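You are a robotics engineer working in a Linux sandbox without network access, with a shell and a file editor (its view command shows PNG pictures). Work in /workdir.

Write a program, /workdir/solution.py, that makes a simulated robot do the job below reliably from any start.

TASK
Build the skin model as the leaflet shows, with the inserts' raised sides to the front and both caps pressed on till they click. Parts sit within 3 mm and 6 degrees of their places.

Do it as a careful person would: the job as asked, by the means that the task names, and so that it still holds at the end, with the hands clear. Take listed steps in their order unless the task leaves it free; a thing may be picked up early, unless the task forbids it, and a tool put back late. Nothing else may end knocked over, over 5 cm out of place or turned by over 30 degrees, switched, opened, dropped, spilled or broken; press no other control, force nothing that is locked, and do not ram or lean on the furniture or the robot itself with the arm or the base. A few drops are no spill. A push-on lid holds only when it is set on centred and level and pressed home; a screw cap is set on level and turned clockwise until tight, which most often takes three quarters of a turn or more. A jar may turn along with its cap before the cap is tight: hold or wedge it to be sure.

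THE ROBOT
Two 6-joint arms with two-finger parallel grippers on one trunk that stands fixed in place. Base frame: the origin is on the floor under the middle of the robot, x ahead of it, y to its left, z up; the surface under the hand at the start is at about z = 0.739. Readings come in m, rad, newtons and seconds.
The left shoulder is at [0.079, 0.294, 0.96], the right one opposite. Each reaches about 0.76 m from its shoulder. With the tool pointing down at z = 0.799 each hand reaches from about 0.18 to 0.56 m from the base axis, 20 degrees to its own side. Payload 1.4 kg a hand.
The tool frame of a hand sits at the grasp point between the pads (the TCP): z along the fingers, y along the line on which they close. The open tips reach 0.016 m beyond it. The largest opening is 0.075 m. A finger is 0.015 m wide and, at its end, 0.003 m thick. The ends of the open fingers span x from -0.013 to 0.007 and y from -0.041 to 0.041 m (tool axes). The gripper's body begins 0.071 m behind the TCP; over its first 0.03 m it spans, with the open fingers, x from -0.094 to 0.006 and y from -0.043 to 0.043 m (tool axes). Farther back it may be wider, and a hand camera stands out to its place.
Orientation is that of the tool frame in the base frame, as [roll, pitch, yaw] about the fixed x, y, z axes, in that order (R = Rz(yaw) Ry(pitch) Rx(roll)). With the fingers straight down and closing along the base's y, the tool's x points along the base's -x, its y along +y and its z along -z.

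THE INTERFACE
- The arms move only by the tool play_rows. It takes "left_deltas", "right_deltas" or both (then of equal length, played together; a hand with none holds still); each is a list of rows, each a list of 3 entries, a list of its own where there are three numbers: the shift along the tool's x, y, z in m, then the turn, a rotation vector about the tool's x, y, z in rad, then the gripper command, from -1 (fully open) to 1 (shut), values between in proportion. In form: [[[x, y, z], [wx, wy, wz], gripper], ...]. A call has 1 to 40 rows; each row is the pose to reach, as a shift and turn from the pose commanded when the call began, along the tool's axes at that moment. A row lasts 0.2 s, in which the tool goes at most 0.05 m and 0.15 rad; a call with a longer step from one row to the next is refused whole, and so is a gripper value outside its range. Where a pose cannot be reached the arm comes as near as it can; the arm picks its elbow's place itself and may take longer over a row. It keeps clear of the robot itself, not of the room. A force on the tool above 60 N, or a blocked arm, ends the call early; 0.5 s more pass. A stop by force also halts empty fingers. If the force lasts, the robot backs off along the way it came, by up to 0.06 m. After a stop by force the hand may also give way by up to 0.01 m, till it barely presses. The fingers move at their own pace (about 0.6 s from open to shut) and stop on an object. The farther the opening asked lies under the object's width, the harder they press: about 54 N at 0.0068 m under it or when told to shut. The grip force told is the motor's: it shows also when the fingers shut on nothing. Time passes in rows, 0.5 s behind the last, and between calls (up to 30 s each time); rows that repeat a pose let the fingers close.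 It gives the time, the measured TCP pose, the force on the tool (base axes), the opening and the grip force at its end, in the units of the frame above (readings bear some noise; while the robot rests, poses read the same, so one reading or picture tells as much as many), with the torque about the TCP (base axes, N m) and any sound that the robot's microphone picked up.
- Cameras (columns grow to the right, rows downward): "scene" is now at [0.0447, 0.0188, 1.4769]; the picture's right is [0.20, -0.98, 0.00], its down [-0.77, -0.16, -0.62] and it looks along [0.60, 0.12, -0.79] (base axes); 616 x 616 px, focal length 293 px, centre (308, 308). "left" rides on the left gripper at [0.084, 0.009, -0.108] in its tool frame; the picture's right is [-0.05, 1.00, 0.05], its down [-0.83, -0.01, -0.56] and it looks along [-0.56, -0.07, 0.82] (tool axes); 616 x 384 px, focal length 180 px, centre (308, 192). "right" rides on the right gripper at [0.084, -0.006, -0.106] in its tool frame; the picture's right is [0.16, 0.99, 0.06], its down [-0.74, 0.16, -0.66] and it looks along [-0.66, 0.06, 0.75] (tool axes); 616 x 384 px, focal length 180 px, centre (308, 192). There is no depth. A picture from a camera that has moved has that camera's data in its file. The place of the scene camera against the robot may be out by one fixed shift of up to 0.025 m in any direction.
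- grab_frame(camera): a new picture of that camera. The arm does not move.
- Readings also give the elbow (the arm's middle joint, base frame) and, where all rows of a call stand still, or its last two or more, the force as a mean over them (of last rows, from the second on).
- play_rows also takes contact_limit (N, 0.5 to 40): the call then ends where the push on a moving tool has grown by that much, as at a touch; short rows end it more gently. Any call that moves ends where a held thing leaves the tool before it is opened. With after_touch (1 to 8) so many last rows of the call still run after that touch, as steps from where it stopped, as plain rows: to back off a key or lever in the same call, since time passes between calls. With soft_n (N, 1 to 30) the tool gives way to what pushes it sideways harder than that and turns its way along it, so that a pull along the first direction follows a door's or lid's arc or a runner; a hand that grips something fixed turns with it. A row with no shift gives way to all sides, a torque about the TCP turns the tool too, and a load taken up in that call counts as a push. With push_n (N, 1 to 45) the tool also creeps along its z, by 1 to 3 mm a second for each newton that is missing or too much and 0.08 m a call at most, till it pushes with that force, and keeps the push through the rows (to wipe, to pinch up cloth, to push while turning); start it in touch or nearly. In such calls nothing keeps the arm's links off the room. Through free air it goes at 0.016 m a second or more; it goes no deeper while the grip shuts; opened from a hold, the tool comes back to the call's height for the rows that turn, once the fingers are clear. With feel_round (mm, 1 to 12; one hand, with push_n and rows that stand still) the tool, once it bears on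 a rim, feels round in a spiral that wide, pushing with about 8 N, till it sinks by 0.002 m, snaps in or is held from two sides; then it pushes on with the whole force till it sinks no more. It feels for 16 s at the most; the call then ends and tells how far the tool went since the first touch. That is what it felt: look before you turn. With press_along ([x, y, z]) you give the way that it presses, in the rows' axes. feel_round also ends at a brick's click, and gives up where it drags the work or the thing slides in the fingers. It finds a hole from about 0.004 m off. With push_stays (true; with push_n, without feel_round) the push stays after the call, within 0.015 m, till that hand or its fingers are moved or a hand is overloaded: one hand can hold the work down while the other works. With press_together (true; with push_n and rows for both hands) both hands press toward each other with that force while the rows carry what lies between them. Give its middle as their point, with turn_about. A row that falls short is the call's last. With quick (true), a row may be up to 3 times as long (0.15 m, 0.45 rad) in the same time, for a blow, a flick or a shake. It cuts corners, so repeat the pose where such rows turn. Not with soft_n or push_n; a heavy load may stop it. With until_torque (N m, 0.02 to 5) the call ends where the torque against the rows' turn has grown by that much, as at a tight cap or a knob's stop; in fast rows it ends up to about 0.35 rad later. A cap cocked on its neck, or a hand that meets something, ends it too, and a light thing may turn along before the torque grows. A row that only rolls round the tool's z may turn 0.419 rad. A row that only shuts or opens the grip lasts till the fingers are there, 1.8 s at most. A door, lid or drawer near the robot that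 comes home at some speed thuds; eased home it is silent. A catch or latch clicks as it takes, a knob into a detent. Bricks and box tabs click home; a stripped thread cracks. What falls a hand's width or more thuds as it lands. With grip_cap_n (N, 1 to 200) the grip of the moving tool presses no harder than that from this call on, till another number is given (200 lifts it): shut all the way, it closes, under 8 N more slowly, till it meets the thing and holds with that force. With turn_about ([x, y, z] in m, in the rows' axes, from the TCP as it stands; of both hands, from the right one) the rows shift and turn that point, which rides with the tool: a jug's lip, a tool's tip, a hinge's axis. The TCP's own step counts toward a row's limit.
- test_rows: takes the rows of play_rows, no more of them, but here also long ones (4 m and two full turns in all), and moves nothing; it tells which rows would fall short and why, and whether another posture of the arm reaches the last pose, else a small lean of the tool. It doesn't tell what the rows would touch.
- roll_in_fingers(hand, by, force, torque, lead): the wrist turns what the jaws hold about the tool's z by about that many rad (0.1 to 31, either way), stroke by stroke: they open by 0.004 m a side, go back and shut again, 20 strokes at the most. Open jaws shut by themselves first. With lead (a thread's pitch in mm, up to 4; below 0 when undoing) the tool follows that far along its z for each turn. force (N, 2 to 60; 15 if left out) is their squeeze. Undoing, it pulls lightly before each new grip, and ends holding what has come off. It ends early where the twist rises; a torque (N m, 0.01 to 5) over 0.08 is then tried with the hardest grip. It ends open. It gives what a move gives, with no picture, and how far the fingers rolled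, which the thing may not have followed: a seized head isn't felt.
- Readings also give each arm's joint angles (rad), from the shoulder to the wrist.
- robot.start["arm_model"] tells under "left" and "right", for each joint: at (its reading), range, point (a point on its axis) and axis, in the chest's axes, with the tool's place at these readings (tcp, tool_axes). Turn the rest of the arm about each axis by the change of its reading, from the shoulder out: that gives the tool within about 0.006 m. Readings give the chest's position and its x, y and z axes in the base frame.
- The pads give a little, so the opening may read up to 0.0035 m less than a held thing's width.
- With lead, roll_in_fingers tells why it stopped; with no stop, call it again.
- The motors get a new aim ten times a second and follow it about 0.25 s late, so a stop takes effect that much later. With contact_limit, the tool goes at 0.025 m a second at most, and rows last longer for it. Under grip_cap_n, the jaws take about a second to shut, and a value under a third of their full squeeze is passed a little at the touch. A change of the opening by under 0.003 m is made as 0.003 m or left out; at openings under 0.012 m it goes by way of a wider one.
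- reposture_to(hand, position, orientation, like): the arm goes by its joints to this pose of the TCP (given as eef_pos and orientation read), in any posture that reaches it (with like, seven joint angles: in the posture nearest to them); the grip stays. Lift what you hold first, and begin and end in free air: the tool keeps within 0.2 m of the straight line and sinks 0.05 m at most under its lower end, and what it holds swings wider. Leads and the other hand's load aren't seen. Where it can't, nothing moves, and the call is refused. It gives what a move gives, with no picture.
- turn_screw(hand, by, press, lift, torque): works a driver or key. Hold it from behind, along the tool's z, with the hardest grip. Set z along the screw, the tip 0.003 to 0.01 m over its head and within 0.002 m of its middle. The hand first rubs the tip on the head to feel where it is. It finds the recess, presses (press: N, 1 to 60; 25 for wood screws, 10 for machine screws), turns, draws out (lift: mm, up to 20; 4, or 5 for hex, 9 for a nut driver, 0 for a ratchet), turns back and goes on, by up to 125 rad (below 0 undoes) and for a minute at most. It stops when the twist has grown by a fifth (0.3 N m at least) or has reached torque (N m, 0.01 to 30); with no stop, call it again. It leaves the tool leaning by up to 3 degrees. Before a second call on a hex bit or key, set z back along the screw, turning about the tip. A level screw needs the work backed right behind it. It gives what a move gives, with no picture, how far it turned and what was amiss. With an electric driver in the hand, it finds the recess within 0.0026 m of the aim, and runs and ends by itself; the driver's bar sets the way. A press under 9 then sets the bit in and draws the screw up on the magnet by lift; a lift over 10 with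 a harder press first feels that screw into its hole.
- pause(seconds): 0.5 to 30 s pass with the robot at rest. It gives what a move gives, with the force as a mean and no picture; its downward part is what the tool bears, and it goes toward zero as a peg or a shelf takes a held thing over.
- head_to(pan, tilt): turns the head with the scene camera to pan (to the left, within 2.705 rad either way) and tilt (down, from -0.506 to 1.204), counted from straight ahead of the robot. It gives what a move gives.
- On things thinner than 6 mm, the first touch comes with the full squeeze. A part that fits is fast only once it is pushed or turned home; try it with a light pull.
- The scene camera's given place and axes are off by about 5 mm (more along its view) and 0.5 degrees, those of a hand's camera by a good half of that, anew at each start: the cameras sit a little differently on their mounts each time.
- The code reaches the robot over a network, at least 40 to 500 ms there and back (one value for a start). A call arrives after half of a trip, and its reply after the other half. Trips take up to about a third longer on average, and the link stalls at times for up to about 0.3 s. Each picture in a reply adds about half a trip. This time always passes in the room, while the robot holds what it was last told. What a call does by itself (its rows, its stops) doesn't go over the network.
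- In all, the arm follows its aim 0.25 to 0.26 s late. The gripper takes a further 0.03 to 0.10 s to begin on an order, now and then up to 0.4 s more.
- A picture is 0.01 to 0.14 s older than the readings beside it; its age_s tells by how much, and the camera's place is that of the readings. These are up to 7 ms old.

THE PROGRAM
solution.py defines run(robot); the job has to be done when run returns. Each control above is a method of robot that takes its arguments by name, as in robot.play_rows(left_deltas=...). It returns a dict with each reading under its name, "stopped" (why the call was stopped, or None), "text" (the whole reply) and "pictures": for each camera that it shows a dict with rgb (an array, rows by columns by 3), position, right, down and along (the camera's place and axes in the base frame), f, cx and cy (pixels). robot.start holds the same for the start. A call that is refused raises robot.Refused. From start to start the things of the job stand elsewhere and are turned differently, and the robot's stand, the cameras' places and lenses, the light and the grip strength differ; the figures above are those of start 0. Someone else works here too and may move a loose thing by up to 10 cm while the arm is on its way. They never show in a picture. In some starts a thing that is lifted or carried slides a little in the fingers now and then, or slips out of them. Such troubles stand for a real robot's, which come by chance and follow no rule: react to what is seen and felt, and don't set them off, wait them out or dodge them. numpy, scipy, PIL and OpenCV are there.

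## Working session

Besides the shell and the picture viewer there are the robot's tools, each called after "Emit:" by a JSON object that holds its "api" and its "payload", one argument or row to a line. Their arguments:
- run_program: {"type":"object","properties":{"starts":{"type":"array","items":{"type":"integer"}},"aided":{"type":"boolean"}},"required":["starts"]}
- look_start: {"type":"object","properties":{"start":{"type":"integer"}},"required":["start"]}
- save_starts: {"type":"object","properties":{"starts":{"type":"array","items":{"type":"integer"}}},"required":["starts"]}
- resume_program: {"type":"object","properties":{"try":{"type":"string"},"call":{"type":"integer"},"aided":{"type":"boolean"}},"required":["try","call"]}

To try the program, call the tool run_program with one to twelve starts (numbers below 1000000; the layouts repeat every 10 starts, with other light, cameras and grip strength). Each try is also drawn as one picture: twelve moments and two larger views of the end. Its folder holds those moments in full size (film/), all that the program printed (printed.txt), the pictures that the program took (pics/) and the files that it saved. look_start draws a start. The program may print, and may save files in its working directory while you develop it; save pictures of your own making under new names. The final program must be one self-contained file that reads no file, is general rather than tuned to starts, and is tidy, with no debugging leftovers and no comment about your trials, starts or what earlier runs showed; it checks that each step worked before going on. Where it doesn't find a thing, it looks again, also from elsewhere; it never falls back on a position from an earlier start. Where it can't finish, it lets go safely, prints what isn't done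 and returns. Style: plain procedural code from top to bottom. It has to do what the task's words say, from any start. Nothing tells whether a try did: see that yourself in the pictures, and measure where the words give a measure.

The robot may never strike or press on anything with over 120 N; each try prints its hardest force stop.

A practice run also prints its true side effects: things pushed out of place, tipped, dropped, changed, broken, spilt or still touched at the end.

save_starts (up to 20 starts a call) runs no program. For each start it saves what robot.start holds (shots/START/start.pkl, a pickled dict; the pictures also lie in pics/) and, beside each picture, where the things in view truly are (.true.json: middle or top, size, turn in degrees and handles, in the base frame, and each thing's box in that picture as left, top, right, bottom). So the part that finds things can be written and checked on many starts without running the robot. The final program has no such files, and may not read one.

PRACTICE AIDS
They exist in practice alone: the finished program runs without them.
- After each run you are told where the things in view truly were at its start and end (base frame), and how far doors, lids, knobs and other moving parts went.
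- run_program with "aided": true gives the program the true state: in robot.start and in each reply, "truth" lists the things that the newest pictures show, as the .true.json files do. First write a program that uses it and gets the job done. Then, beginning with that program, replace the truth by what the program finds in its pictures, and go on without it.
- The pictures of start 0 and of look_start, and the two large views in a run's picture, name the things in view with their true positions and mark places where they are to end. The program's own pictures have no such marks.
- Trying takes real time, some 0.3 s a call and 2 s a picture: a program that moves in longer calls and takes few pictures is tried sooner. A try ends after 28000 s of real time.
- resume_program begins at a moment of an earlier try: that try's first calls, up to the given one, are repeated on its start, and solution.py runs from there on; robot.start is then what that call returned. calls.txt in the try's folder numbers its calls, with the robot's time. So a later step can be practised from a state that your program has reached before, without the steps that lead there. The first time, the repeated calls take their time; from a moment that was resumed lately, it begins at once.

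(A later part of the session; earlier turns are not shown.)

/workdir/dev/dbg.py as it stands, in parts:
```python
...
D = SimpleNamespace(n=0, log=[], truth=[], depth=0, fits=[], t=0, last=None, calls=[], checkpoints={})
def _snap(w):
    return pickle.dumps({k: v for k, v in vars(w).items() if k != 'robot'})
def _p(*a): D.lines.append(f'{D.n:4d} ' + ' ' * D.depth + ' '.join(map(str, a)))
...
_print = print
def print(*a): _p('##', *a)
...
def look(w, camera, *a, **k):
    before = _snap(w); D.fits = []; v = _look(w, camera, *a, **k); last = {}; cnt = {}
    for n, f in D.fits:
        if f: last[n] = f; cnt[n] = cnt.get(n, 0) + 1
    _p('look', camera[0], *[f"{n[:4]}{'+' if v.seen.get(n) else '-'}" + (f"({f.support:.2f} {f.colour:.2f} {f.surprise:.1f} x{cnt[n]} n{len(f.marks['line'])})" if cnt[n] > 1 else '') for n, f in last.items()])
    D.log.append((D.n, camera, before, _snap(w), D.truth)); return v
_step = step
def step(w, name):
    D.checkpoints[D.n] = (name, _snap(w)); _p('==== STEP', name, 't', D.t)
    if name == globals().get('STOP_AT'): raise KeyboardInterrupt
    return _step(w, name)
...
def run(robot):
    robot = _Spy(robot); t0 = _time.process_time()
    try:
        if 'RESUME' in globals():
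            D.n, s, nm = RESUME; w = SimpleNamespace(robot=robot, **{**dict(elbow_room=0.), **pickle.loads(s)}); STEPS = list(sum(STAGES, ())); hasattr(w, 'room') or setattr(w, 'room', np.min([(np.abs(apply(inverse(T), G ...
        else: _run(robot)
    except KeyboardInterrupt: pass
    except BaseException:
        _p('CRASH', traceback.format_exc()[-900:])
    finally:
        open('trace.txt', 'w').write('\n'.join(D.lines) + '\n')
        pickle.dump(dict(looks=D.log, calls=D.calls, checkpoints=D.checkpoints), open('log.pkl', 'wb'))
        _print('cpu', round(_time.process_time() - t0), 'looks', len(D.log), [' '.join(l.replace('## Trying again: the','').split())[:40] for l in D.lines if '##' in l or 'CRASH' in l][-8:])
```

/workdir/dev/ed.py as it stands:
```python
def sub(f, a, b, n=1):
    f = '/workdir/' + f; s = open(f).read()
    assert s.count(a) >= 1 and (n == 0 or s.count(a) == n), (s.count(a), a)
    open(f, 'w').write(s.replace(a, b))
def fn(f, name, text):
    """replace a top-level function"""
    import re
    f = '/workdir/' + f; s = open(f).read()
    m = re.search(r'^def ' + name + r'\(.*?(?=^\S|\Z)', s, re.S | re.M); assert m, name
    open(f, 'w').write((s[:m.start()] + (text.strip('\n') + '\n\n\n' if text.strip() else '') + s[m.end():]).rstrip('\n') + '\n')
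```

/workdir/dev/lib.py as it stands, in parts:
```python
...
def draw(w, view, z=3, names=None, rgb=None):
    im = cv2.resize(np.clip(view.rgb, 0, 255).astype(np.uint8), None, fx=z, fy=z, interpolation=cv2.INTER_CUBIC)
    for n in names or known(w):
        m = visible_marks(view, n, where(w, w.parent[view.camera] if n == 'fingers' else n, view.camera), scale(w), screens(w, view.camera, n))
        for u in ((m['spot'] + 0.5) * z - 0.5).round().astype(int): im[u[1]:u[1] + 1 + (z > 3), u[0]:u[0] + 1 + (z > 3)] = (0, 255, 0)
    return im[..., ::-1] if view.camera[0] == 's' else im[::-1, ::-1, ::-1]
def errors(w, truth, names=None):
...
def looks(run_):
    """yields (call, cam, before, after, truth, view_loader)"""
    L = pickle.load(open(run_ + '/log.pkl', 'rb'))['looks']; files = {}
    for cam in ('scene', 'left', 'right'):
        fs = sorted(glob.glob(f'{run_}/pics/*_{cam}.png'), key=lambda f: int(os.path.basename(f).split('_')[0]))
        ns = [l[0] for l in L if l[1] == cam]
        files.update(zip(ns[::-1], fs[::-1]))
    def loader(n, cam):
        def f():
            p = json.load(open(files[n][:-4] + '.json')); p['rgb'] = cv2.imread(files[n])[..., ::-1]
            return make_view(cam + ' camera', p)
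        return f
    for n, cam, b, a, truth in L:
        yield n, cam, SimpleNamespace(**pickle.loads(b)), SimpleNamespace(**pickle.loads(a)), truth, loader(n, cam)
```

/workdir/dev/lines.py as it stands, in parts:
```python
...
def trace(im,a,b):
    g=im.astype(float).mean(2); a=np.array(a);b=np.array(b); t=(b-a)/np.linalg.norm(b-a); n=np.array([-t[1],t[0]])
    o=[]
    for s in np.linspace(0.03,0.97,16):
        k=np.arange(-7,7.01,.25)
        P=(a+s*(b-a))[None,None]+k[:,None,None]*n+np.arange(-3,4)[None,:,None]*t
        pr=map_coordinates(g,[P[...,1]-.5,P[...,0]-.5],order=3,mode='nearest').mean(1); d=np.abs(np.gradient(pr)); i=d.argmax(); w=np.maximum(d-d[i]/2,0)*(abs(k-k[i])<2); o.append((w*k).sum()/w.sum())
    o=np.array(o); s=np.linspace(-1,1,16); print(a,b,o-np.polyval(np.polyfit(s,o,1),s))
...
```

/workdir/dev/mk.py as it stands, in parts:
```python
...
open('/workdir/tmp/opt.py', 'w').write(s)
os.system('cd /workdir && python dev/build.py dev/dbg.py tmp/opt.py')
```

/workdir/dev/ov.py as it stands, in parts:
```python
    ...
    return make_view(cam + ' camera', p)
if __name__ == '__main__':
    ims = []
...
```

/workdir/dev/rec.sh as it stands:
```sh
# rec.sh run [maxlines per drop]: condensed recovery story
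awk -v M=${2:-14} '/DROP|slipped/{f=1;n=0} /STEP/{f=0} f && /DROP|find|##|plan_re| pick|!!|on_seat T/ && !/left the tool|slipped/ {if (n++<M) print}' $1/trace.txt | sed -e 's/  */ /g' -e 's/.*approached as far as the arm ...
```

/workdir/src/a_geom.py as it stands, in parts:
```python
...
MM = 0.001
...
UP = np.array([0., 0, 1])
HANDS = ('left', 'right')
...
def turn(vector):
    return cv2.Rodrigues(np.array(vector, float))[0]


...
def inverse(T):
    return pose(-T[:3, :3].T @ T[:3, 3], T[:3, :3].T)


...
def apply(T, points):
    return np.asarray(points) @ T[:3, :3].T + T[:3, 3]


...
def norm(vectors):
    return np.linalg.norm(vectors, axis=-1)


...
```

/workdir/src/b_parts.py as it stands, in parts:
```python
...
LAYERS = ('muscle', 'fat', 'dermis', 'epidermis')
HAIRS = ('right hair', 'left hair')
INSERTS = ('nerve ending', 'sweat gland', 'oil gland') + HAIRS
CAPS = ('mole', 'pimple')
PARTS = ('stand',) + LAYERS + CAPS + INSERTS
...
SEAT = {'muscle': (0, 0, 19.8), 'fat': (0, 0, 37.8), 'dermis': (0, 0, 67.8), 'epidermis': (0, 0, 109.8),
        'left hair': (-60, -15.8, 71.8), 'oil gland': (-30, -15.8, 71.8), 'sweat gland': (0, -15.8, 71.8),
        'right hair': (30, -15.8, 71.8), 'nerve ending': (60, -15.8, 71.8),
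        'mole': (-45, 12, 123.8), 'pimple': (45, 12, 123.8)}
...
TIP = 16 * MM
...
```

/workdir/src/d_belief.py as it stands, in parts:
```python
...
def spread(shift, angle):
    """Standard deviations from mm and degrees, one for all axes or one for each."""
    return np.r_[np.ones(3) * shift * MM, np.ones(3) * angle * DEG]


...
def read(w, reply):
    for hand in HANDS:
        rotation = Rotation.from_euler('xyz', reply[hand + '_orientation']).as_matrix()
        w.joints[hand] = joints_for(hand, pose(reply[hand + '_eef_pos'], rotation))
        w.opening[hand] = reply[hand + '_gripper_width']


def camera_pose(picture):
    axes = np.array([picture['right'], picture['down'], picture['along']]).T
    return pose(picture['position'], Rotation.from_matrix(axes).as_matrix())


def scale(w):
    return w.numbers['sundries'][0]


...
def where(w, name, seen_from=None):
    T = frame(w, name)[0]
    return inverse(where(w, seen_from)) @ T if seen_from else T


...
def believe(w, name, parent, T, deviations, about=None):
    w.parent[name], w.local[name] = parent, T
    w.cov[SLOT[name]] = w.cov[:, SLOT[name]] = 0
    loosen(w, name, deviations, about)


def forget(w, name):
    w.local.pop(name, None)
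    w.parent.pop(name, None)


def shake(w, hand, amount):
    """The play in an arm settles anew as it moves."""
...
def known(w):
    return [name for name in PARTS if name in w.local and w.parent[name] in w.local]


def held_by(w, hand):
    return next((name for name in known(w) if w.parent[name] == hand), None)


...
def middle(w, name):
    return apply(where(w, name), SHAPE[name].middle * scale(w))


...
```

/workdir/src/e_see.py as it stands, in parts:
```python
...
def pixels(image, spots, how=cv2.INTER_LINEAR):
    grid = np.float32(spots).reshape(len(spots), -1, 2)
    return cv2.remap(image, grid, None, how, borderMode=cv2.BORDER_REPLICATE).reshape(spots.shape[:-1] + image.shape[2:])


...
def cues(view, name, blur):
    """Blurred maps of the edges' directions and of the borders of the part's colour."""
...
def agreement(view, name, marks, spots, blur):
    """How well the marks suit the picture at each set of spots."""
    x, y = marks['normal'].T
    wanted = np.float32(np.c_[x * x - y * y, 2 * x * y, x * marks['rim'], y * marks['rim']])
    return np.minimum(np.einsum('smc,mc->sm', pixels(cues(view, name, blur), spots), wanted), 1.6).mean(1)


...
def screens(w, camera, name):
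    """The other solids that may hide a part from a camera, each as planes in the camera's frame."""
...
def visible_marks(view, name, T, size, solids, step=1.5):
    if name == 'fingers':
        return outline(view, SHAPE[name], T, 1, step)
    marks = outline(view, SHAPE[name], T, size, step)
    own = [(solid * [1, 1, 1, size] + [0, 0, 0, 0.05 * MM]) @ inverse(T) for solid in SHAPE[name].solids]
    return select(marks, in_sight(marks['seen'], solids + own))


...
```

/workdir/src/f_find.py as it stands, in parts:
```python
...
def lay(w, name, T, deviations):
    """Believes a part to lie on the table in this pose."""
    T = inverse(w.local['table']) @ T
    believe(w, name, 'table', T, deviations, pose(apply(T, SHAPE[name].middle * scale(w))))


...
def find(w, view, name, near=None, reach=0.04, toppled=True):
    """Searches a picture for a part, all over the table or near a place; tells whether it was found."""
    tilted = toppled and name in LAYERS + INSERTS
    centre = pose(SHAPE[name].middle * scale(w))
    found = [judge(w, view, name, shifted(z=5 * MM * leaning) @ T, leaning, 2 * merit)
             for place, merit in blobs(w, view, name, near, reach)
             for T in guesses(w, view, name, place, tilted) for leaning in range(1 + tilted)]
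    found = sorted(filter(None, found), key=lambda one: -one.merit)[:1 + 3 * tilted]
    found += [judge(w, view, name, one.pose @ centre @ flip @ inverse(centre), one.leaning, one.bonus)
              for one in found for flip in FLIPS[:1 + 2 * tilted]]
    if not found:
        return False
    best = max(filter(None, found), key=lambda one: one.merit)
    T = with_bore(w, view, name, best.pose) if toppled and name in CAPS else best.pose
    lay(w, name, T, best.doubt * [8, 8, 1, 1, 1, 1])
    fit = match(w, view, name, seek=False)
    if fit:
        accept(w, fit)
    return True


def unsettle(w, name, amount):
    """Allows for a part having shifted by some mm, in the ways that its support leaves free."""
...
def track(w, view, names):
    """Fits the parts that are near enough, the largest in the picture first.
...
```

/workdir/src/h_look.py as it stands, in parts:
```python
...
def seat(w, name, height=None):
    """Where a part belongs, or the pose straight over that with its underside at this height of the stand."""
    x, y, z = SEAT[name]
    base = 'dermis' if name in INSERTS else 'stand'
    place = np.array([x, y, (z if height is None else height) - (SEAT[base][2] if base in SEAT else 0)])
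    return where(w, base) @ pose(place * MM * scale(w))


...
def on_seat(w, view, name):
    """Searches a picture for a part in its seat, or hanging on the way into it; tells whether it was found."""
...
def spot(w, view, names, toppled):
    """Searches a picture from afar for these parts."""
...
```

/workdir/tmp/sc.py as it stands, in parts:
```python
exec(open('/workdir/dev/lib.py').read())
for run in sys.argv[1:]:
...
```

View /workdir/t/a.png

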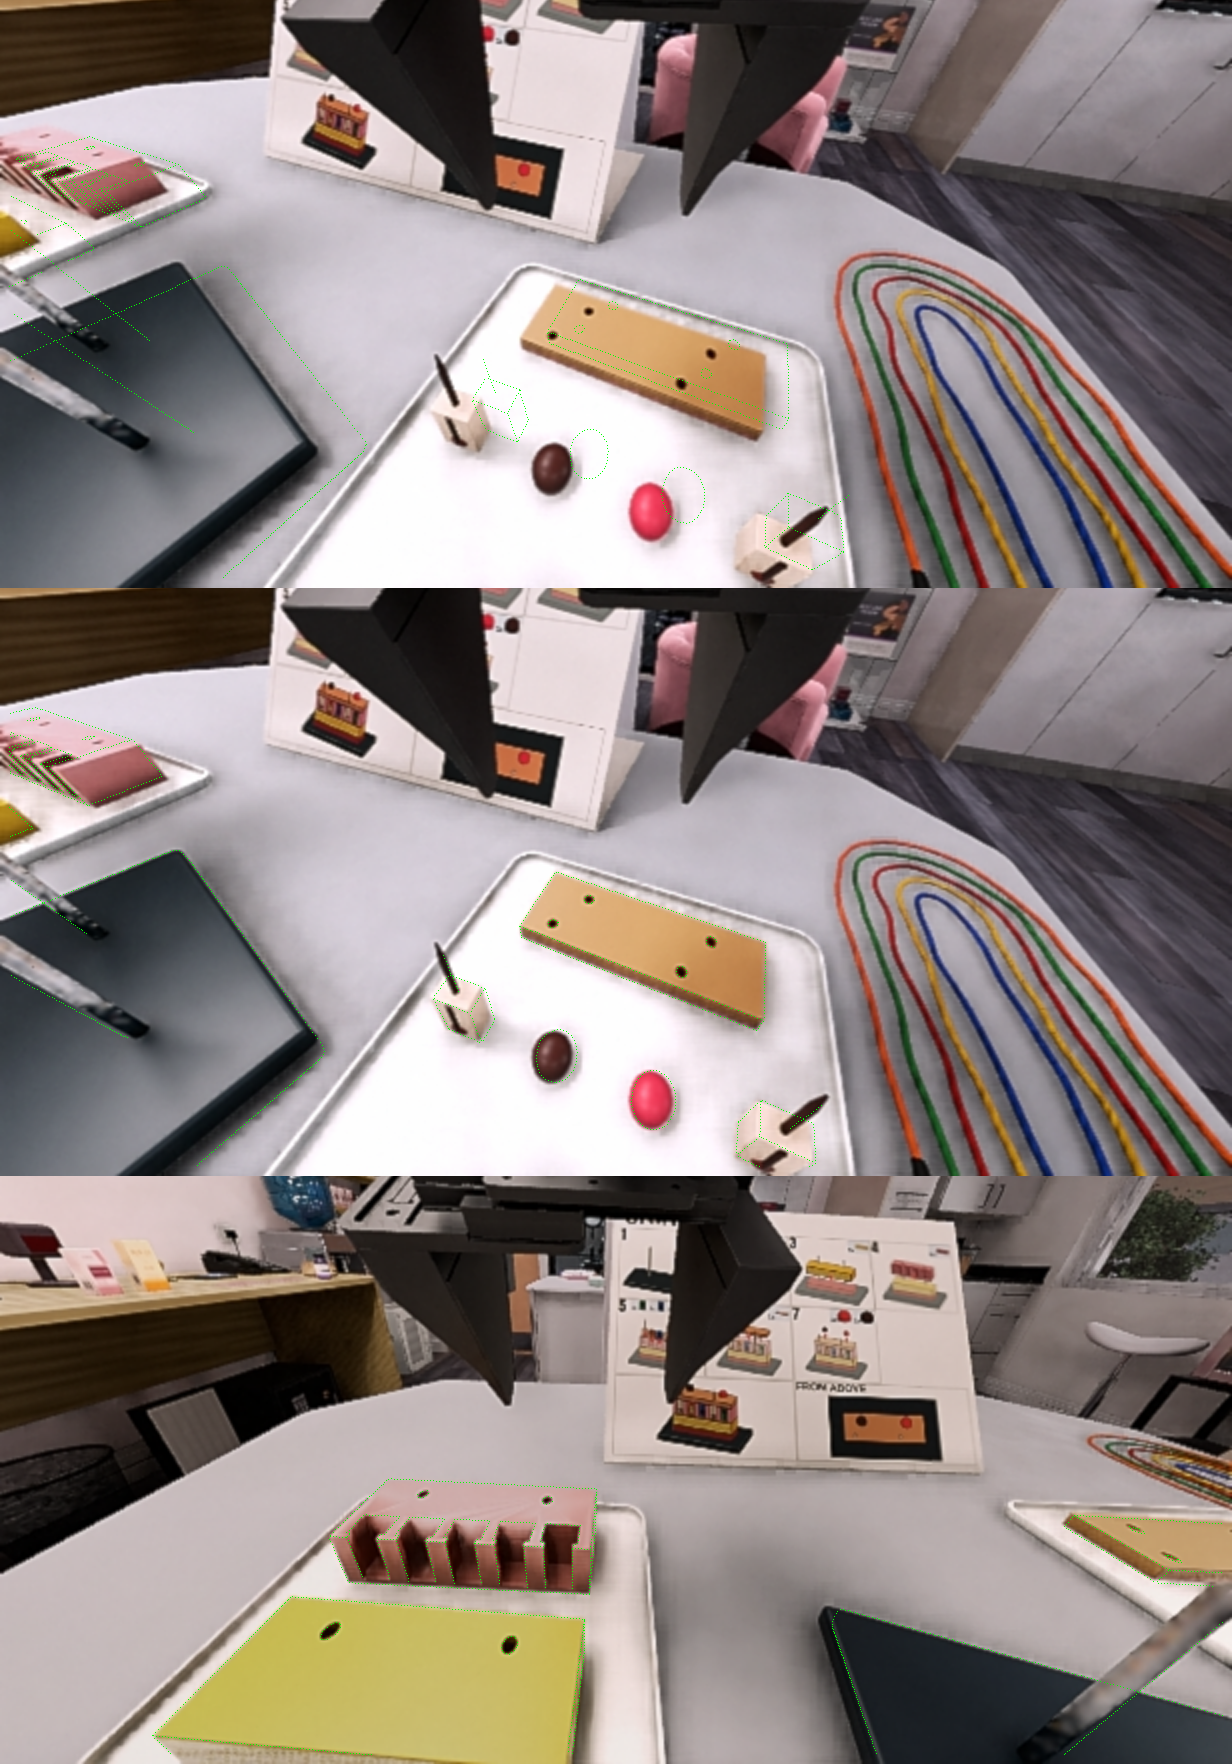

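```bash
cd /workdir && cat > tmp/e2.py <<'E'
from ed import *
sub('dev/dbg.py', """def _snap(w):
    return pickle.dumps({k: v for k, v in vars(w).items() if k != 'robot'})""", """def _snap(w, skip=('robot', 'room')):
    return pickle.dumps({k: np.float16(v) if k == 'room' else v for k, v in vars(w).items() if k not in skip})""")
sub('dev/dbg.py', "D.checkpoints[D.n] = (name, _snap(w))", "D.checkpoints[D.n] = (name, _snap(w, ('robot',)))")
sub('dev/dbg.py', "D.log.append((D.n, camera, before, _snap(w), D.truth))", "D.log.append((D.n, camera, before, _snap(w, ('robot', 'room', 'cov')), D.truth))")
sub('dev/dbg.py', "_print('cpu', round(_time.process_time() - t0),", "import resource; _print('MB', resource.getrusage(0).ru_maxrss // 1024, 'cpu', round(_time.process_time() - t0),")
E
./py tmp/e2.py; cat > tmp/strip.py <<'E'
import pickle, glob, numpy as np
for f in glob.glob('runs/02[01]*/log.pkl'):
    L = pickle.load(open(f,'rb'))
    def s(b):
        d = pickle.loads(b); d.pop('room',None); return pickle.dumps(d)
    L['looks'] = [(n,c,s(b),s(a),t) for n,c,b,a,t in L['looks']]
    pickle.dump(L, open(f,'wb'))
E
./py tmp/strip.py; cat > dev/replay.py <<'E'
# replay.py [-v] [upto=N|name] runs... : replays the belief with the present code on logged pictures; error of held part vs stand before each peck
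exec(open('/workdir/dev/lib.py').read())
opts = dict(a.split('=') for a in sys.argv[1:] if '=' in a); V = '-v' in sys.argv
if 'patch' in opts: exec(open(opts['patch']).read())
def name_in(text): return next((n for n in PARTS[::-1] if ' ' + n in ' ' + text), None)
def replay(run):
    L = {l[0]: l for l in looks(run)}; calls = {c[0]: c for c in pickle.load(open(run + '/log.pkl', 'rb'))['calls']}
    w = L[min(L)][2]; done = min(L); out = []; doubt = None; mode = None; stats = []; last = None; part = None; weak = []
    lines = [(int(l[:4]), l[5:].strip()) for l in open(run + '/trace.txt') if l[:4].strip().isdigit()]
    for i, (n, text) in enumerate(lines):
        for k in range(done + 1, n + 1):
            if k in calls and 'left_eef_pos' in calls[k][3]:
                before = dict(w.joints); read(w, calls[k][3])
                for h in HANDS:
                    if h + '_deltas' in calls[k][2]:
                        d = norm(w.joints[h] - before[h]); shake(w, h, 0.02 + (d + 0.13 * text.startswith('down')) / 1.5 + d / 0.3)
        done = max(done, n); word = text.split()[0]
        if word == '====':
            part = name_in(text)
            if part == opts.get('upto'): break
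        if word == '##' and ('slipped' in text or 'missed' in text or 'not found' in text) or n > int(opts.get('n', 9999)): break
        if word in ('pick', 'put', 'pull', 'fit_in', 'locate'): mode, name = word, name_in(text)
        if word == 'line_up': doubt = 1
        if word == 'grip' and mode == 'pick' and text.split()[2] == '0':
            hand = 'left' if text.split()[1] == 'l' else 'right'; nxt = L[min(k for k in L if k > n)][2]
            if nxt.parent.get(name) != hand: break
            T = where(w, name, hand); c = apply(inverse(nxt.local[name]), TIP * UP); T[1, 3] -= apply(T, c)[1]
            if 'take_hold' in globals(): take_hold(w, hand, name, c)
            else: believe(w, name, hand, T, spread(0.5, 0.7)); unsettle(w, name, 2)
        if word == 'let_go' and mode == 'put': lay(w, name, where(L[min(k for k in L if k > n)][2], name), spread((4, 4, 2), (1, 1, 4)))
        if word == 'let_go' and mode == 'fit_in':
            believe(w, name, 'stand', inverse(where(w, 'stand')) @ seat(w, name), spread(1, 1)); unsettle(w, 'stand', 1); mode = 'seat'
        if word == 'move' and mode == 'pull': lay(w, name, where(L[min(k for k in L if k > n)][2], name), spread((6, 6, 1), (0.3, 0.3, 5)))
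        if text.endswith('deeper'):
            doubt = 0.6
            if last is not None: out.append((name, last)); last = None
        if word == 'look':
            _, cam, bef, aft, truth, load = L[n]; w.sure = set(bef.sure)
            if mode == 'put': unsettle(w, name, 1)
            if mode == 'fit_in' and cam == w.parent[name]: unsettle(w, name, doubt); unsettle(w, 'stand', doubt ** 1.5); doubt = 0.2
            view = load()
            if view.camera not in w.local: believe(w, view.camera, None, camera_pose(json.load(open(sorted(glob.glob(run + '/pics/*_scene.json'))[1]))), spread(12, 0.7))
            FITS.clear(); view.seen = track(w, view, [k for k in known(w) if k in w.sure]); stats += ACC; acc = list(ACC); ACC.clear()
            weak += [f'{n}{k[:4]}' for k in view.seen if not view.seen[k]]
            h = held_by(w, 'left') or held_by(w, 'right'); e = errors(w, truth, [k for k in (h, 'stand', 'dermis') if k and w.parent.get(k) in (HANDS + ('stand',) if k != 'stand' else ('table',))])
            base = 'stand' if 'stand' in e else 'dermis'
            if mode == 'fit_in' and h in e and base in e: last = np.r_[n, (e[h] - e[base])[:4], e[h][4]]
            if V: print(n, cam[0], *[f'{k[:4]}({s:.2f} {c:.2f} {u:.1f} x{FITS.count(k)})' for k, s, c, u in acc], [k for k in view.seen if not view.seen[k]] or '', last.round(1)[1:] if last is not None and last[0] == n else e.get('stand', np.zeros(0))[:3].round())
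            if str(n) in opts.get('draw', '').split(','): cv2.imwrite(f't/r{n}.png', draw(w, view, int(opts.get('z', 3))))
        if word == 'find':
            nm = name_in(text)
            if cam == 'scene':
                forget(w, nm); spot(w, view, [nm], False)
            elif nm in w.local and 'True' in text: find(w, view, nm, middle(w, nm)) or find(w, view, nm, middle(w, nm), 0.14)
            ACC.clear()
        if word == 'on_seat' and 'True' in text:
            if not on_seat(w, view, name): weak.append(f'{n}SEAT')
            ACC.clear()
    return out, stats, weak
FITS, ACC = [], []; _match, _accept = match, accept
def match(w, view, name, *a, **k): FITS.append(name); return _match(w, view, name, *a, **k)
def accept(w, fit): ACC.append((fit.frame, fit.support, fit.colour, fit.surprise)); _accept(w, fit)
def job(run):
    out, stats, weak = replay(run); first = {}
    for nm, e in out: first.setdefault(nm, []).append(e)
    bad = [f"{nm[:5]}@{int(e[0])}{e[1:].round(1)}" for nm, es in first.items() for e in es[:1] if norm(e[1:3]) > 1.9 or abs(e[4]) > 2 or abs(e[5]) > 2.5 and nm not in CAPS]
    return run, [(nm, e) for nm, es in first.items() for e in es[:2]], stats, bad, weak
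if __name__ == '__main__':
    import multiprocessing as mp
    runs = [a for a in sys.argv[1:] if a.startswith('runs') and os.path.exists(a + '/log.pkl')]; E = []; S = []
    for run, es, stats, bad, weak in (map(job, runs) if len(runs) == 1 else mp.Pool(2).imap(job, runs)):
        E += es; S += stats; print(run[5:], 'stand sup', np.round(np.mean([s[1] for s in stats if s[0] == 'stand'][:12]), 2), *[' '.join(b.split()) for b in bad], '| unseen', len(weak), *[x for x in weak if 'SEAT' in x], flush=True)
    for g in (LAYERS, INSERTS, CAPS):
        e = np.array([e[1:] for nm, e in E if nm in g])
        if len(e): print(g[0], len(e), 'mean', e.mean(0), 'sd', e.std(0))
    print({k[:4]: tuple(np.round(np.mean([s[1:] for s in S if s[0] == k], 0), 2).tolist()) for k in PARTS if any(s[0] == k for s in S)})
E
ls runs/021_start35/pics | head -8; time ./py dev/replay.py -v upto=fat n=60 runs/021_start35
```

```text
000_left.json
000_left.png
000_right.json
000_right.png
000_scene.json
000_scene.png
005_scene.json
005_scene.png
4 s  []
6 l fat(0.93 0.97 2.0 x1) derm(0.85 0.90 2.5 x1) stan(0.52 0.97 2.8 x3)  [  8. -16.  -0.]
8 r epid(0.93 0.99 1.4 x1) stan(0.68 0.98 2.4 x3)  [  4. -23.   1.]
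10 l stan(0.93 1.00 3.6 x1) musc(1.00 0.73 1.3 x1) fat(0.96 0.94 3.5 x1) epid(0.90 0.98 2.0 x3) derm(0.89 0.94 1.3 x1)  [  3. -14.  -2.]
13 l stan(0.98 1.00 1.4 x1) derm(0.83 0.95 1.0 x1)  [  3. -14.  -2.]
21 l stan(0.95 1.00 3.3 x1) musc(0.92 0.96 1.6 x1)  [  1. -10.  -1.]
29 r stan(0.70 0.89 2.8 x3) epid(0.87 0.94 2.2 x1)  [ -2. -12.   4.]
32 l musc(0.96 0.97 2.1 x1) fat(0.99 1.00 0.7 x1) derm(0.81 0.82 1.3 x1)  [ -2. -13.   4.]
35 l musc(0.98 0.98 3.0 x1) fat(0.96 0.98 1.5 x1) derm(0.72 0.88 1.2 x3)  [ -2. -13.   5.]
42 l musc(0.88 0.99 1.2 x1) stan(0.97 1.00 1.9 x1)  [ 0.3  2.9 -1.4 -0.1 -0.5]
43 r musc(0.88 0.80 2.0 x3) stan(0.73 0.91 2.0 x3) epid(0.82 0.99 1.6 x1)  [ 3.8 16.4 -7.7  0.1 -0.4]
46 l musc(0.96 0.99 4.0 x1) stan(1.00 1.00 1.9 x1)  [ 0.6 14.  -1.9 -0.3  0.1]
47 r musc(0.87 0.78 2.9 x2) stan(0.67 0.90 2.7 x3) epid(0.81 0.99 1.5 x1)  [ 2.5 14.4 -5.5  0.2 -0.2]
50 l musc(0.93 0.99 2.4 x2) stan(1.00 1.00 1.0 x1)  [ 2.1 14.3 -1.7  0.3 -0.6]
51 r musc(0.91 0.83 2.2 x2) stan(0.71 0.94 2.6 x3) epid(0.82 0.99 1.3 x1)  [ 3.2 14.4 -5.5  0.3 -0.5]
58 l musc(0.93 0.98 3.1 x1) stan(0.94 1.00 1.4 x1)  [ 2.  14.3 -1.  -0.2 -0.8]
59 r musc(0.96 0.85 2.4 x2) stan(0.69 0.92 1.7 x2) epid(0.81 0.99 0.6 x1)  [ 3.4 15.  -3.9 -0.6 -0.7]
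021_start35 stand sup 0.82 muscl@51[ 3.2 14.4 -5.5 0.3 -0.5] | unseen 0
muscle 1 mean [ 3.21 14.37 -5.48  0.33 -0.54] sd [0. 0. 0. 0. 0.]
{'stan': (0.82, 0.96, 2.25), 'musc': (0.93, 0.91, 2.35), 'fat': (0.96, 0.97, 1.93), 'derm': (0.82, 0.9, 1.45), 'epid': (0.85, 0.98, 1.52)}
real	0m5.433s
user	0m5.260s
sys	0m0.148s
```

```bash
cd /workdir && ls dev/replay.py && time ./py dev/replay.py runs/015* runs/016* runs/021* 2>&1 | tee tmp/base.txt | cut -c1-260
```

```text
dev/replay.py
015_start1 stand sup 0.85 | unseen 2
015_start2 stand sup 0.95 sweat@159[ 1.1 -0.7 -0.2 3.2 -0.6] right@205[ 2.4 -0.5 0.8 0.7 -0.4] epide@250[ 1.9 -0.4 0.6 0.1 -0.9] mole@288[ 1.7 -0.9 -1.2 -0.7 17. ] | unseen 15
015_start3 stand sup 0.91 nerve@156[ 3.4 0.2 0.3 -0. -0.6] right@225[ 1.9 -0.8 0. -0.8 -0.8] left @248[ -9.9 -0.7 -33.3 -180.4 84.9] epide@282[ 1.8 -1. -1. -0.3 -0.6] pimpl@335[ 2.8 -0.2 -0.1 -1.9 -0.2] | unseen 5
015_start4 stand sup 0.92 | unseen 20
015_start5 stand sup 0.89 | unseen 5
015_start6 stand sup 0.93 right@194[1.8 0.6 0.6 4.1 0.2] | unseen 10
015_start7 stand sup 0.94 | unseen 0
015_start8 stand sup 0.94 pimpl@335[ 2.4 -1.4 0.4 -1.3 -2.1] | unseen 10
016_start10 stand sup 0.81 sweat@162[ 0.8 -0.3 -0.8 3.2 -0.1] left @234[ -7.6 -5.5 -11.4 89.3 34.9] | unseen 11
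016_start11 stand sup 0.82 dermi@129[ 1.6 1.1 1.9 -0.1 1. ] right@248[ 2. -0.9 1.2 3.6 0.4] | unseen 7
016_start12 stand sup 0.83 | unseen 0
016_start13 stand sup 0.92 muscl@53[ 1.9 2. -0.9 -0. 0.1] right@223[ 2.4 -0.3 0.8 0.4 0. ] epide@295[ 2.3 -1.8 0.1 -1.1 1. ] mole@318[ 1.5 -0.3 -0.3 -2.2 -4.1] pimpl@366[ 3.3 -1.3 -0.5 -2.1 -2.6] | unseen 17 379SEAT
016_start14 stand sup 0.86 sweat@146[ 1.3 -0.5 0.3 4.4 -0.9] | unseen 4
multiprocessing.pool.RemoteTraceback: 
"""
Traceback (most recent call last):
  File "/workdir/dev/replay.py", line 64, in job
    out, stats, weak = replay(run); first = {}
                       ~~~~~~^^^^^
  File "/workdir/dev/replay.py", line 30, in replay
    if word == 'let_go' and mode == 'put': lay(w, name, where(L[min(k for k in L if k > n)][2], name), spread((4, 4, 2), (1, 1, 4)))
                                                                ~~~^^^^^^^^^^^^^^^^^^^^^^^
ValueError: min() iterable argument is empty
"""

The above exception was the direct cause of the following exception:

Traceback (most recent call last):
  File "/workdir/dev/replay.py", line 71, in <module>
    for run, es, stats, bad, weak in (map(job, runs) if len(runs) == 1 else mp.Pool(2).imap(job, runs)):
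                                      ^^^^^^^^^^^^^^^^^^^^^^^^^^^^^^^^^^^^^^^^^^^^^^^^^^^^^^^^^^^^^^^^
ValueError: min() iterable argument is empty
real	2m4.306s
user	4m0.994s
sys	0m2.655s
```

```bash
cd /workdir && cat > tmp/e3.py <<'E'
from ed import *
sub('dev/replay.py', "if l[:4].strip().isdigit()]", "if l[:4].strip().isdigit() and int(l[:4]) <= max(L)]")
sub('dev/replay.py', "            base = 'stand' if 'stand' in e else 'dermis'\n", """            base = 'dermis' if 'dermis' in e and h != 'dermis' else 'stand'
            if mode == 'fit_in' and h in e and base in e:
                up = where(w, 'stand')[:3, 2]; dz = (middle(w, h) - middle(w, base))[2] / MM + 21 * (h in HAIRS) - 54 * (base == 'stand')
                e[h][:2] -= up[:2] * dz
""")
E
./py tmp/e3.py; time ./py dev/replay.py runs/015* runs/016* runs/021* 2>&1 | tee tmp/base.txt | cut -c1-260
```

```text
015_start1 stand sup 0.85 | unseen 2
015_start2 stand sup 0.95 sweat@159[-0.2 -0.5 0.3 2.6 -0.6] | unseen 15
015_start3 stand sup 0.91 nerve@156[ 2.8 0.4 1. -0.1 -0.6] left @248[ -11.8 -0.1 -32.6 -180.3 84.9] | unseen 5
015_start4 stand sup 0.92 | unseen 20
015_start5 stand sup 0.89 | unseen 5
015_start6 stand sup 0.93 nerve@123[ 2. -0.1 0.6 0.8 0.2] right@194[ 1.2 -0.3 0.5 3.7 0.2] | unseen 10
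015_start7 stand sup 0.94 | unseen 0
015_start8 stand sup 0.94 pimpl@335[ 2. -1.5 0.2 -1. -2.1] | unseen 10
016_start10 stand sup 0.81 sweat@162[ 0.9 0. -0.6 3.2 -0.1] left @234[ -7.8 -4.7 -11. 88.9 34.9] | unseen 11
016_start11 stand sup 0.82 right@248[ 0.4 -0.9 0.7 3.4 0.4] | unseen 7
016_start12 stand sup 0.83 | unseen 0
016_start13 stand sup 0.92 muscl@53[ 1.1 1.6 -0.9 -0. 0.1] left @255[-2.8 0.4 1.2 0.1 -0.4] mole@318[-0.5 -0. 0.5 -2. -4.1] pimpl@366[ 1.8 -0.2 0.4 -2.1 -2.6] | unseen 17 379SEAT
016_start14 stand sup 0.86 sweat@146[-0.3 -0.2 0.2 4.3 -0.9] | unseen 4
016_start15 stand sup 0.89 | unseen 2
016_start17 stand sup 0.94 fat@81[-1.4 -2.6 1.7 -0.5 -0.7] | unseen 5
016_start9 stand sup 0.92 sweat@162[-0.3 -0.7 0.1 2.4 -0.1] | unseen 6
021_start30 stand sup 0.79 muscl@47[ 2.5 8.7 1.1 1.5 -0.1] | unseen 20
021_start31 stand sup 0.89 fat@91[-1.6 -2.2 3.5 -1. -0.9] nerve@162[ 2.2 0.3 0.3 10.5 -2.2] right@410[ 1.6 0. -0.3 4.3 -0.1] | unseen 10
021_start32 stand sup 0.89 right@281[ 1.2 0.1 0. 7. -0.6] | unseen 76
021_start35 stand sup 0.82 muscl@51[ 3.5 14.3 -5.5 0.3 -0.5] | unseen 0
021_start36 stand sup 0.92 right@210[ 0.9 -0.5 0.7 2.8 -0.5] | unseen 39
021_start37 stand sup 0.92 sweat@150[-0. -0.5 0.6 3.4 0.3] | unseen 16
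021_start38 stand sup 0.92 sweat@184[-0.5 0.1 1. 2.2 -0.8] pimpl@507[ 1.3 1.7 0.2 -0.6 -4.6] | unseen 15
muscle 78 mean [-0.09  0.48  0.23 -0.07  0.07] sd [0.82 2.6  1.07 0.49 0.59]
nerve ending 94 mean [-0.19 -0.11  0.01 -0.13  1.14] sd [ 1.72  0.63  3.61 20.88  9.42]
mole 33 mean [ 0.16  0.01  0.3  -0.92 -0.35] sd [0.88 0.55 0.64 0.69 4.05]
{'stan': (0.93, 0.97, 1.47), 'musc': (0.92, 0.73, 1.07), 'fat': (0.88, 0.87, 1.15), 'derm': (0.81, 0.93, 1.44), 'epid': (0.89, 0.84, 1.33), 'mole': (0.95, 0.92, 1.19), 'pimp': (0.95, 0.71, 1.19), 'nerv': (0.87, 0.64, 1.14), 'swea': (0.87, 0.71, 0.82), 'oil ': 
real	4m24.821s
user	8m16.895s
sys	0m4.389s
```

```bash
cd /workdir && cat > tmp/e3.py <<'E'
from ed import *
sub('dev/replay.py', """        E += es; S += stats; print(run[5:], 'stand sup', np.round(np.mean([s[1] for s in stats if s[0] == 'stand'][:12]), 2), *[' '.join(b.split()) for b in bad], '| unseen', len(weak), *[x for x in weak if 'SEAT' in x], flush=True)""",
"""        E += es; S += stats; U += weak; low = [round(float(s[1]), 2) for s in stats if s[0] == 'stand'][:10]; low = [x for x in low if x < 0.72]
        if bad or low or any('SEAT' in x for x in weak): print(run[1:].replace('uns/0', '').replace('start', ''), low or '', *[' '.join(b.split()) for b in bad], *[x for x in weak if 'SEAT' in x], end='; ', flush=True)
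    import collections; print('\\nunseen', dict(collections.Counter(x.lstrip('0123456789') for x in U)))""")
sub('dev/replay.py', "E = []; S = []", "E = []; S = []; U = []")
sub('dev/replay.py', "print({k[:4]: tuple(np.round(np.mean([s[1:] for s in S if s[0] == k], 0), 2).tolist()) for k in PARTS if any(s[0] == k for s in S)})", "print(*['%s %.3f/%.2f' % (k[:4], *np.mean([s[1::2] for s in S if s[0] == k], 0)) for k in PARTS if any(s[0] == k for s in S)])")
E
./py tmp/e3.py; R="runs/015* runs/016* runs/019* runs/020* runs/021*"; time ./py dev/replay.py upto=fat n=80 $R
cat > tmp/e4.py <<'E'
from ed import *
fn('src/e_see.py', 'agreement', '''def agreement(view, name, marks, spots, blur):
    """How well the marks suit the picture at each set of spots. A rod's marks go to its two sides in turn."""
    x, y = marks['normal'].T
    wanted = np.float32(np.c_[x * x - y * y, 2 * x * y, x * marks['rim'], y * marks['rim']])
    sides = marks['normal'] * (marks['width'] * (-1) ** np.arange(len(x)))[:, None]
    return np.minimum(np.einsum('smc,mc->sm', pixels(cues(view, name, blur), spots + sides), wanted), 1.6).mean(1)
''')
E
./py tmp/e4.py; ./py dev/replay.py upto=fat n=80 $R
```

```text
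15_1 [0.63, 0.67]; 15_3 [0.56, 0.59]; 15_5 [0.57]; 15_8 [0.59]; 16_10 [0.65, 0.54, 0.71, 0.58]; 16_11 [0.6, 0.55, 0.67]; 16_12 [0.5]; 16_13 [0.59] muscl@53[ 1.1 1.6 -0.9 -0. 0.1]; 16_14 [0.68, 0.65, 0.66]; 16_15 [0.62, 0.63]; 16_9 [0.6]; 19_20 [0.71, 0.59, 0.66, 0.62]; 19_22 [0.71, 0.68, 0.69, 0.66]; 19_24 [0.56, 0.63, 0.65, 0.71, 0.7]; 19_26 [0.7, 0.69]; 20_21 [0.71, 0.65, 0.58, 0.57, 0.68]; 20_23 [0.63, 0.68]; 20_25 [0.63]; 20_27 [0.67]; 21_30 [0.64, 0.68, 0.61, 0.6] muscl@47[ 2.5 8.7 1.1 1.5 -0.1]; 21_31 [0.63, 0.66]; 21_32 [0.61, 0.68]; 21_35 [0.52, 0.68, 0.7, 0.67] muscl@51[ 3.5 14.3 -5.5 0.3 -0.5]; 21_36 [0.71]; 21_37 [0.52]; 
unseen {'stan': 9, 'derm': 1}
muscle 26 mean [ 0.33  1.91 -0.08  0.11  0.02] sd [1.11 4.05 1.53 0.5  0.57]
stan 0.885/1.54 musc 0.922/1.83 fat 0.944/1.73 derm 0.812/1.79 epid 0.902/1.51 nerv 0.967/1.32 swea 0.965/2.73
15_2 [0.65, 0.64]; 15_3 [0.61]; 15_4 [0.65]; 15_8 [0.59]; 16_10 [0.64, 0.63, 0.68, 0.58]; 16_11 [0.71, 0.64]; 16_13 [0.69, 0.53, 0.62, 0.63] muscl@53[ 6.9 14.3 -4.7 0.7 0.4]; 16_14 [0.67, 0.63]; 16_15 [0.65]; 16_9 [0.68]; 19_20 [0.71, 0.6, 0.68, 0.71]; 19_22 [0.68, 0.71, 0.58]; 19_24 [0.57, 0.64, 0.65, 0.61, 0.7, 0.7]; 19_26 [0.69, 0.69]; 20_21 [0.7]; 20_23 [0.67]; 20_25 [0.62]; 21_30 [0.64, 0.68]; 21_31 [0.69]; 21_32 [0.71]; 21_35 [0.6, 0.68, 0.56, 0.51]; 21_36 [0.7]; 21_37 [0.6]; 
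unseen {'stan': 8, 'derm': 1}
muscle 26 mean [ 0.16  1.08  0.05  0.1  -0.05] sd [1.41 2.72 1.21 0.43 0.54]
stan 0.897/1.52 musc 0.919/1.87 fat 0.947/1.70 derm 0.814/1.76 epid 0.901/1.40 nerv 0.970/1.28 swea 0.983/1.48
real	1m17.592s
user	2m27.990s
sys	0m3.023s
```

```bash
cd /workdir && cat > dev/gal.py <<'E'
# patch for replay.py: saves crops of weak fits.  opts gal=name sup=0.72
_track = track
def track(w, view, names):
    n0 = len(ACC); seen = _track(w, view, names); nm = opts.get('gal', 'stand')
    s = [a[1] for a in ACC[n0:] if a[0] == nm]
    if nm in seen and (not s or s[0] < float(opts.get('sup', 0.72))):
        m = visible_marks(view, nm, where(w, nm, view.camera), scale(w), screens(w, view.camera, nm))
        if len(m['spot']):
            lo, hi = m['spot'].min(0) - 15, m['spot'].max(0) + 15; z = 400 / (hi - lo).max()
            im = cv2.warpAffine(np.uint8(np.clip(view.rgb, 0, 255)), np.array([[z, 0, -lo[0] * z], [0, z, -lo[1] * z]]), (400, 400), flags=cv2.INTER_CUBIC)
            for u in ((m['spot'] - lo) * z).round().astype(int): im[u[1], u[0]] = (0, 255, 0)
            im = np.ascontiguousarray(im[::-1, ::-1, ::-1]); f = sys._getframe(1).f_locals
            cv2.putText(im, f"{f['run'][5:]} {f['n']} {s[0] if s else 0:.2f}", (4, 14), 0, 0.45, (0, 0, 255)); cv2.imwrite(f"t/gal/{f['run'][5:]}_{f['n']}.png", im)
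    return seen
E
cat > dev/sheet.py <<'E'
import cv2, glob, numpy as np, sys
fs = sorted(glob.glob('t/gal/*.png')); n = int(sys.argv[1]); print(len(fs)); fs = fs[::max(1, len(fs) // n)][:n]
ims = [cv2.imread(f) for f in fs]; ims += [0 * ims[0]] * (-len(ims) % 4)
cv2.imwrite('t/a.png', np.vstack([np.hstack(ims[k:k + 4]) for k in range(0, len(ims), 4)]))
E
rm -rf t/gal; mkdir -p t/gal; ./py dev/replay.py upto=fat n=80 patch=dev/gal.py runs/016* runs/019* runs/021* | tail -1; ./py dev/sheet.py 16
```

```text
stan 0.880/1.51 musc 0.916/1.82 fat 0.948/1.64 derm 0.817/1.78 epid 0.895/1.39 nerv 0.970/1.28 swea 0.983/1.48
52
```

View /workdir/t/a.png

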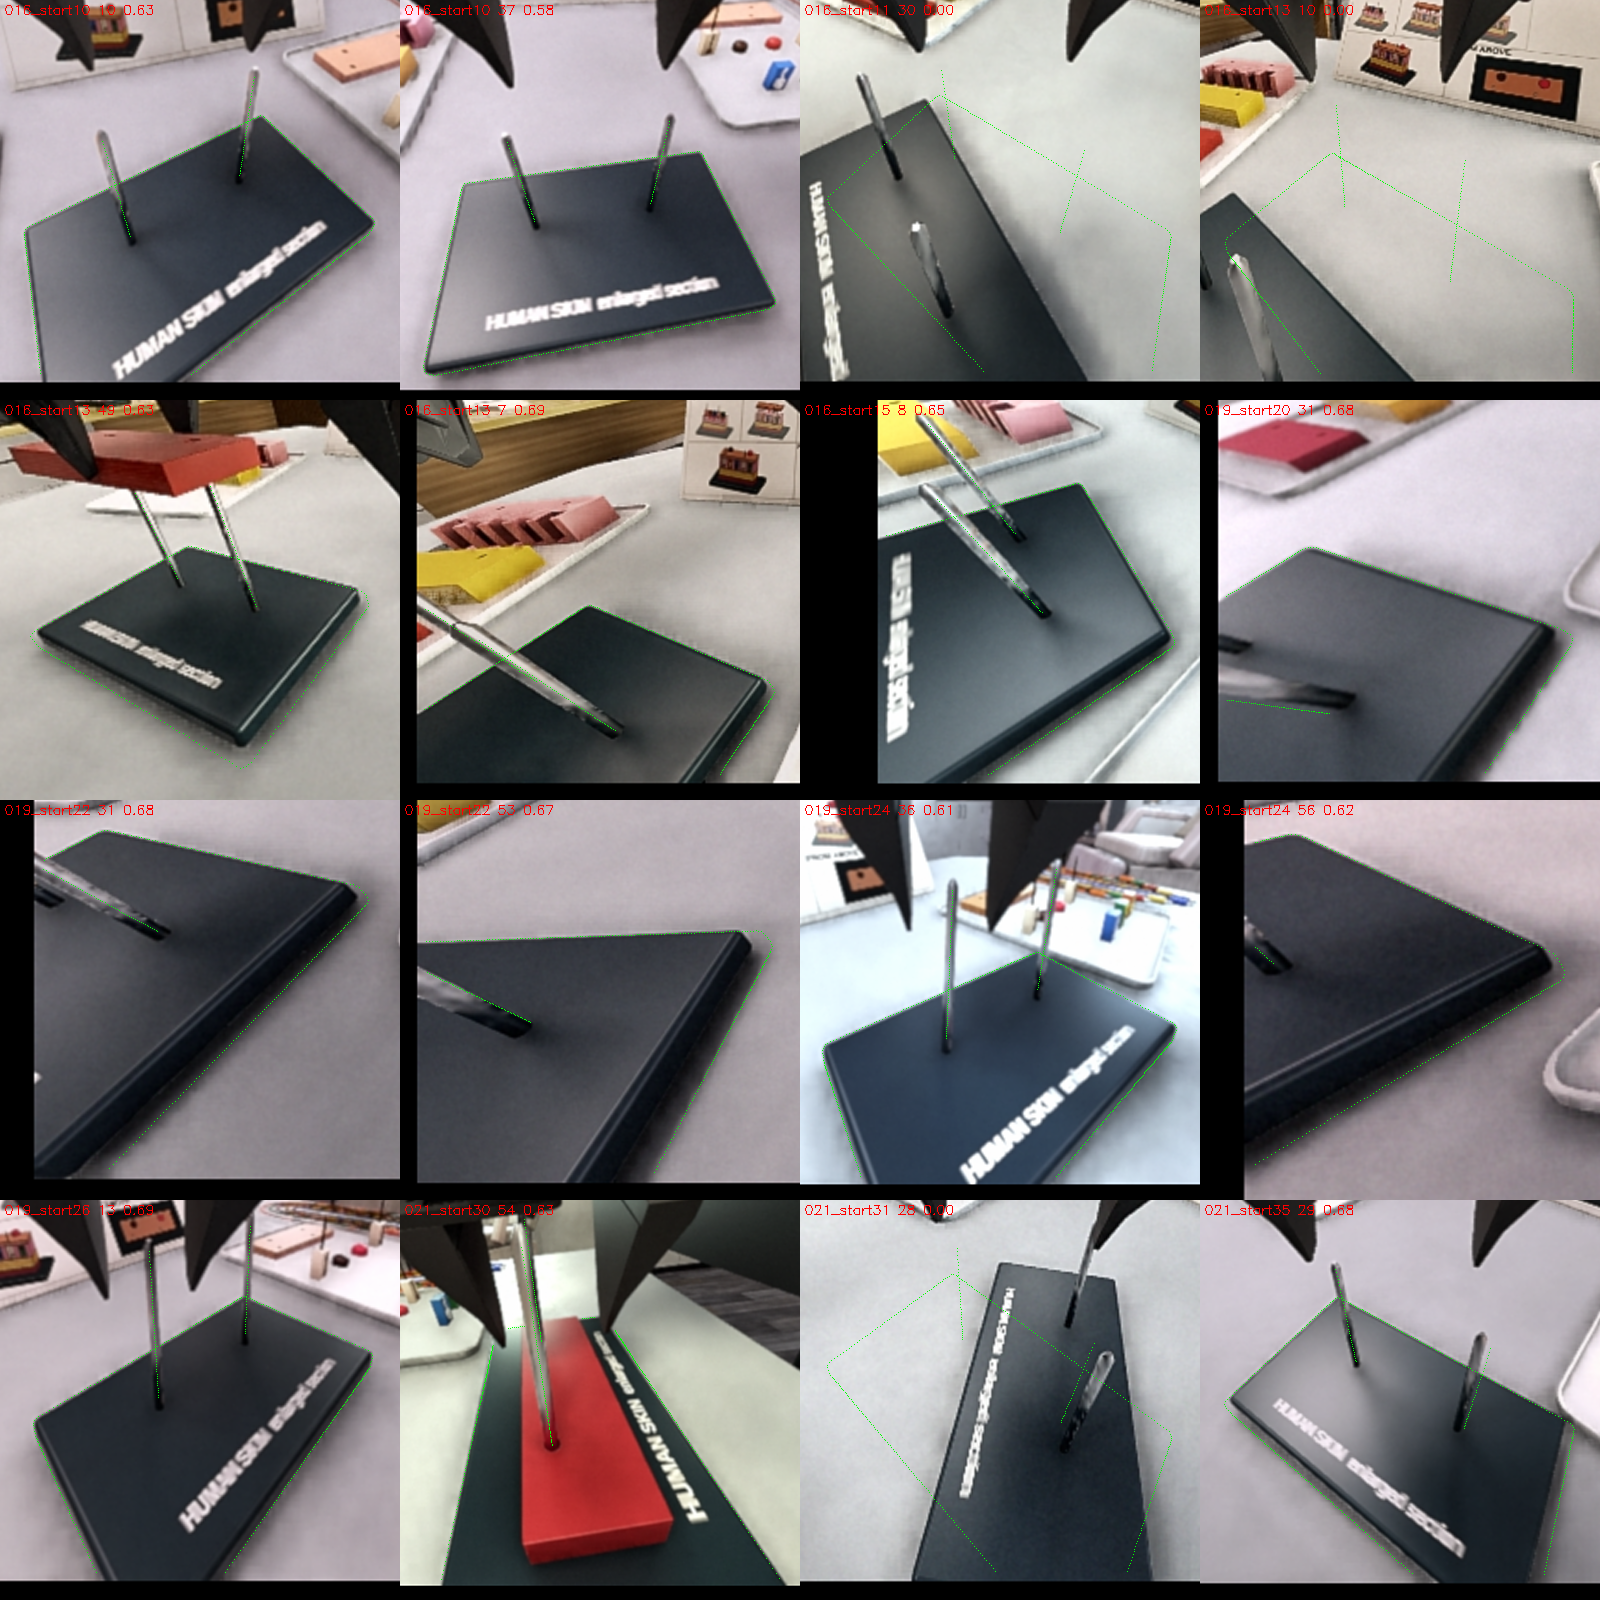

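```bash
cd /workdir && cat > tmp/prof.py <<'E'
exec(open('/workdir/dev/lib.py').read())
np.set_printoptions(linewidth=250)
for run,ns in (('016_start13',(49,7)),('019_start20',(31,)),('019_start22',(31,53)),('019_start24',(36,56)),('021_start35',(29,43)),('016_start10',(10,)),('019_start26',(13,))):
    for n,cam,b,w,t,load in looks('runs/'+run):
        if n in ns:
            v=load(); m=visible_marks(v,'stand',where(w,'stand',v.camera),scale(w),screens(w,v.camera,'stand'))
            low=(m['point'][:,2]<0.009)&m['rim']; l=np.bincount(m['line'][low]).argmax(); k=np.flatnonzero(m['line']==l); k=k[len(k)//2-3:len(k)//2+3]
            p=pixels(v.rgb,m['spot'][k][:,None]+np.arange(-15,11)[:,None]*m['normal'][k][:,None]).mean(0)
            print(run,n,p.mean(1).round().astype(int))
E
./py tmp/prof.py
```

```text
016_start13 7 [ 44  81  82  34  19  20  20  19  21  30  36  41  48  56  66  78  90 101 112 122 131 138 143 146 149 152]
016_start13 49 [ 46  49  50  51  51  52  53  55  54  48  36  22  26  49  52  66  86  93  96 100 109 121 130 136 141 146]
019_start20 31 [ 16  16  15  16  19  21  23  26  31  39  47  54  62  71  84 102 127 154 173 186 195 201 204 207 207 207]
019_start22 31 [ 15  15  13  12  11  11   9   8  13  17  18  21  27  35  45  55  66  77  86  93  99 105 112 118 123 126]
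019_start22 53 [ 13  13  17  16  15  17  22  25  29  34  40  47  54  63  77  96 113 122 131 140 146 149 153 157 159 159]
019_start24 36 [ 74  73  73  72  72  72  71  70  67  68  68  57  42  38  52  70  79  84  92  99 103 108 113 117 122 127]
019_start24 56 [ 16  14  12  11  10  11   9  10  17  18  18  21  27  34  43  53  66  80  92 100 107 112 116 120 124 127]
021_start35 29 [143 142 141 141 141 125  92  75  45  32  69  93  94  97 104 122 139 149 156 161 164 165 165 165 166 166]
021_start35 43 [ 74  77  80  80  74  67  46  33  41  58  60  64  83  92  96  98 105 117 130 141 150 156 160 164 166 168]
016_start10 10 [ 53  53  53  52  52  55  60  52  41  59  91 104 102 102 107 114 124 135 144 150 156 161 163 164 165 166]
019_start26 13 [ 41  41  41  41  41  42  45  46  44  35  23  21  33  41  46  64  79  84  87  92  97 103 109 115 120 125]
```

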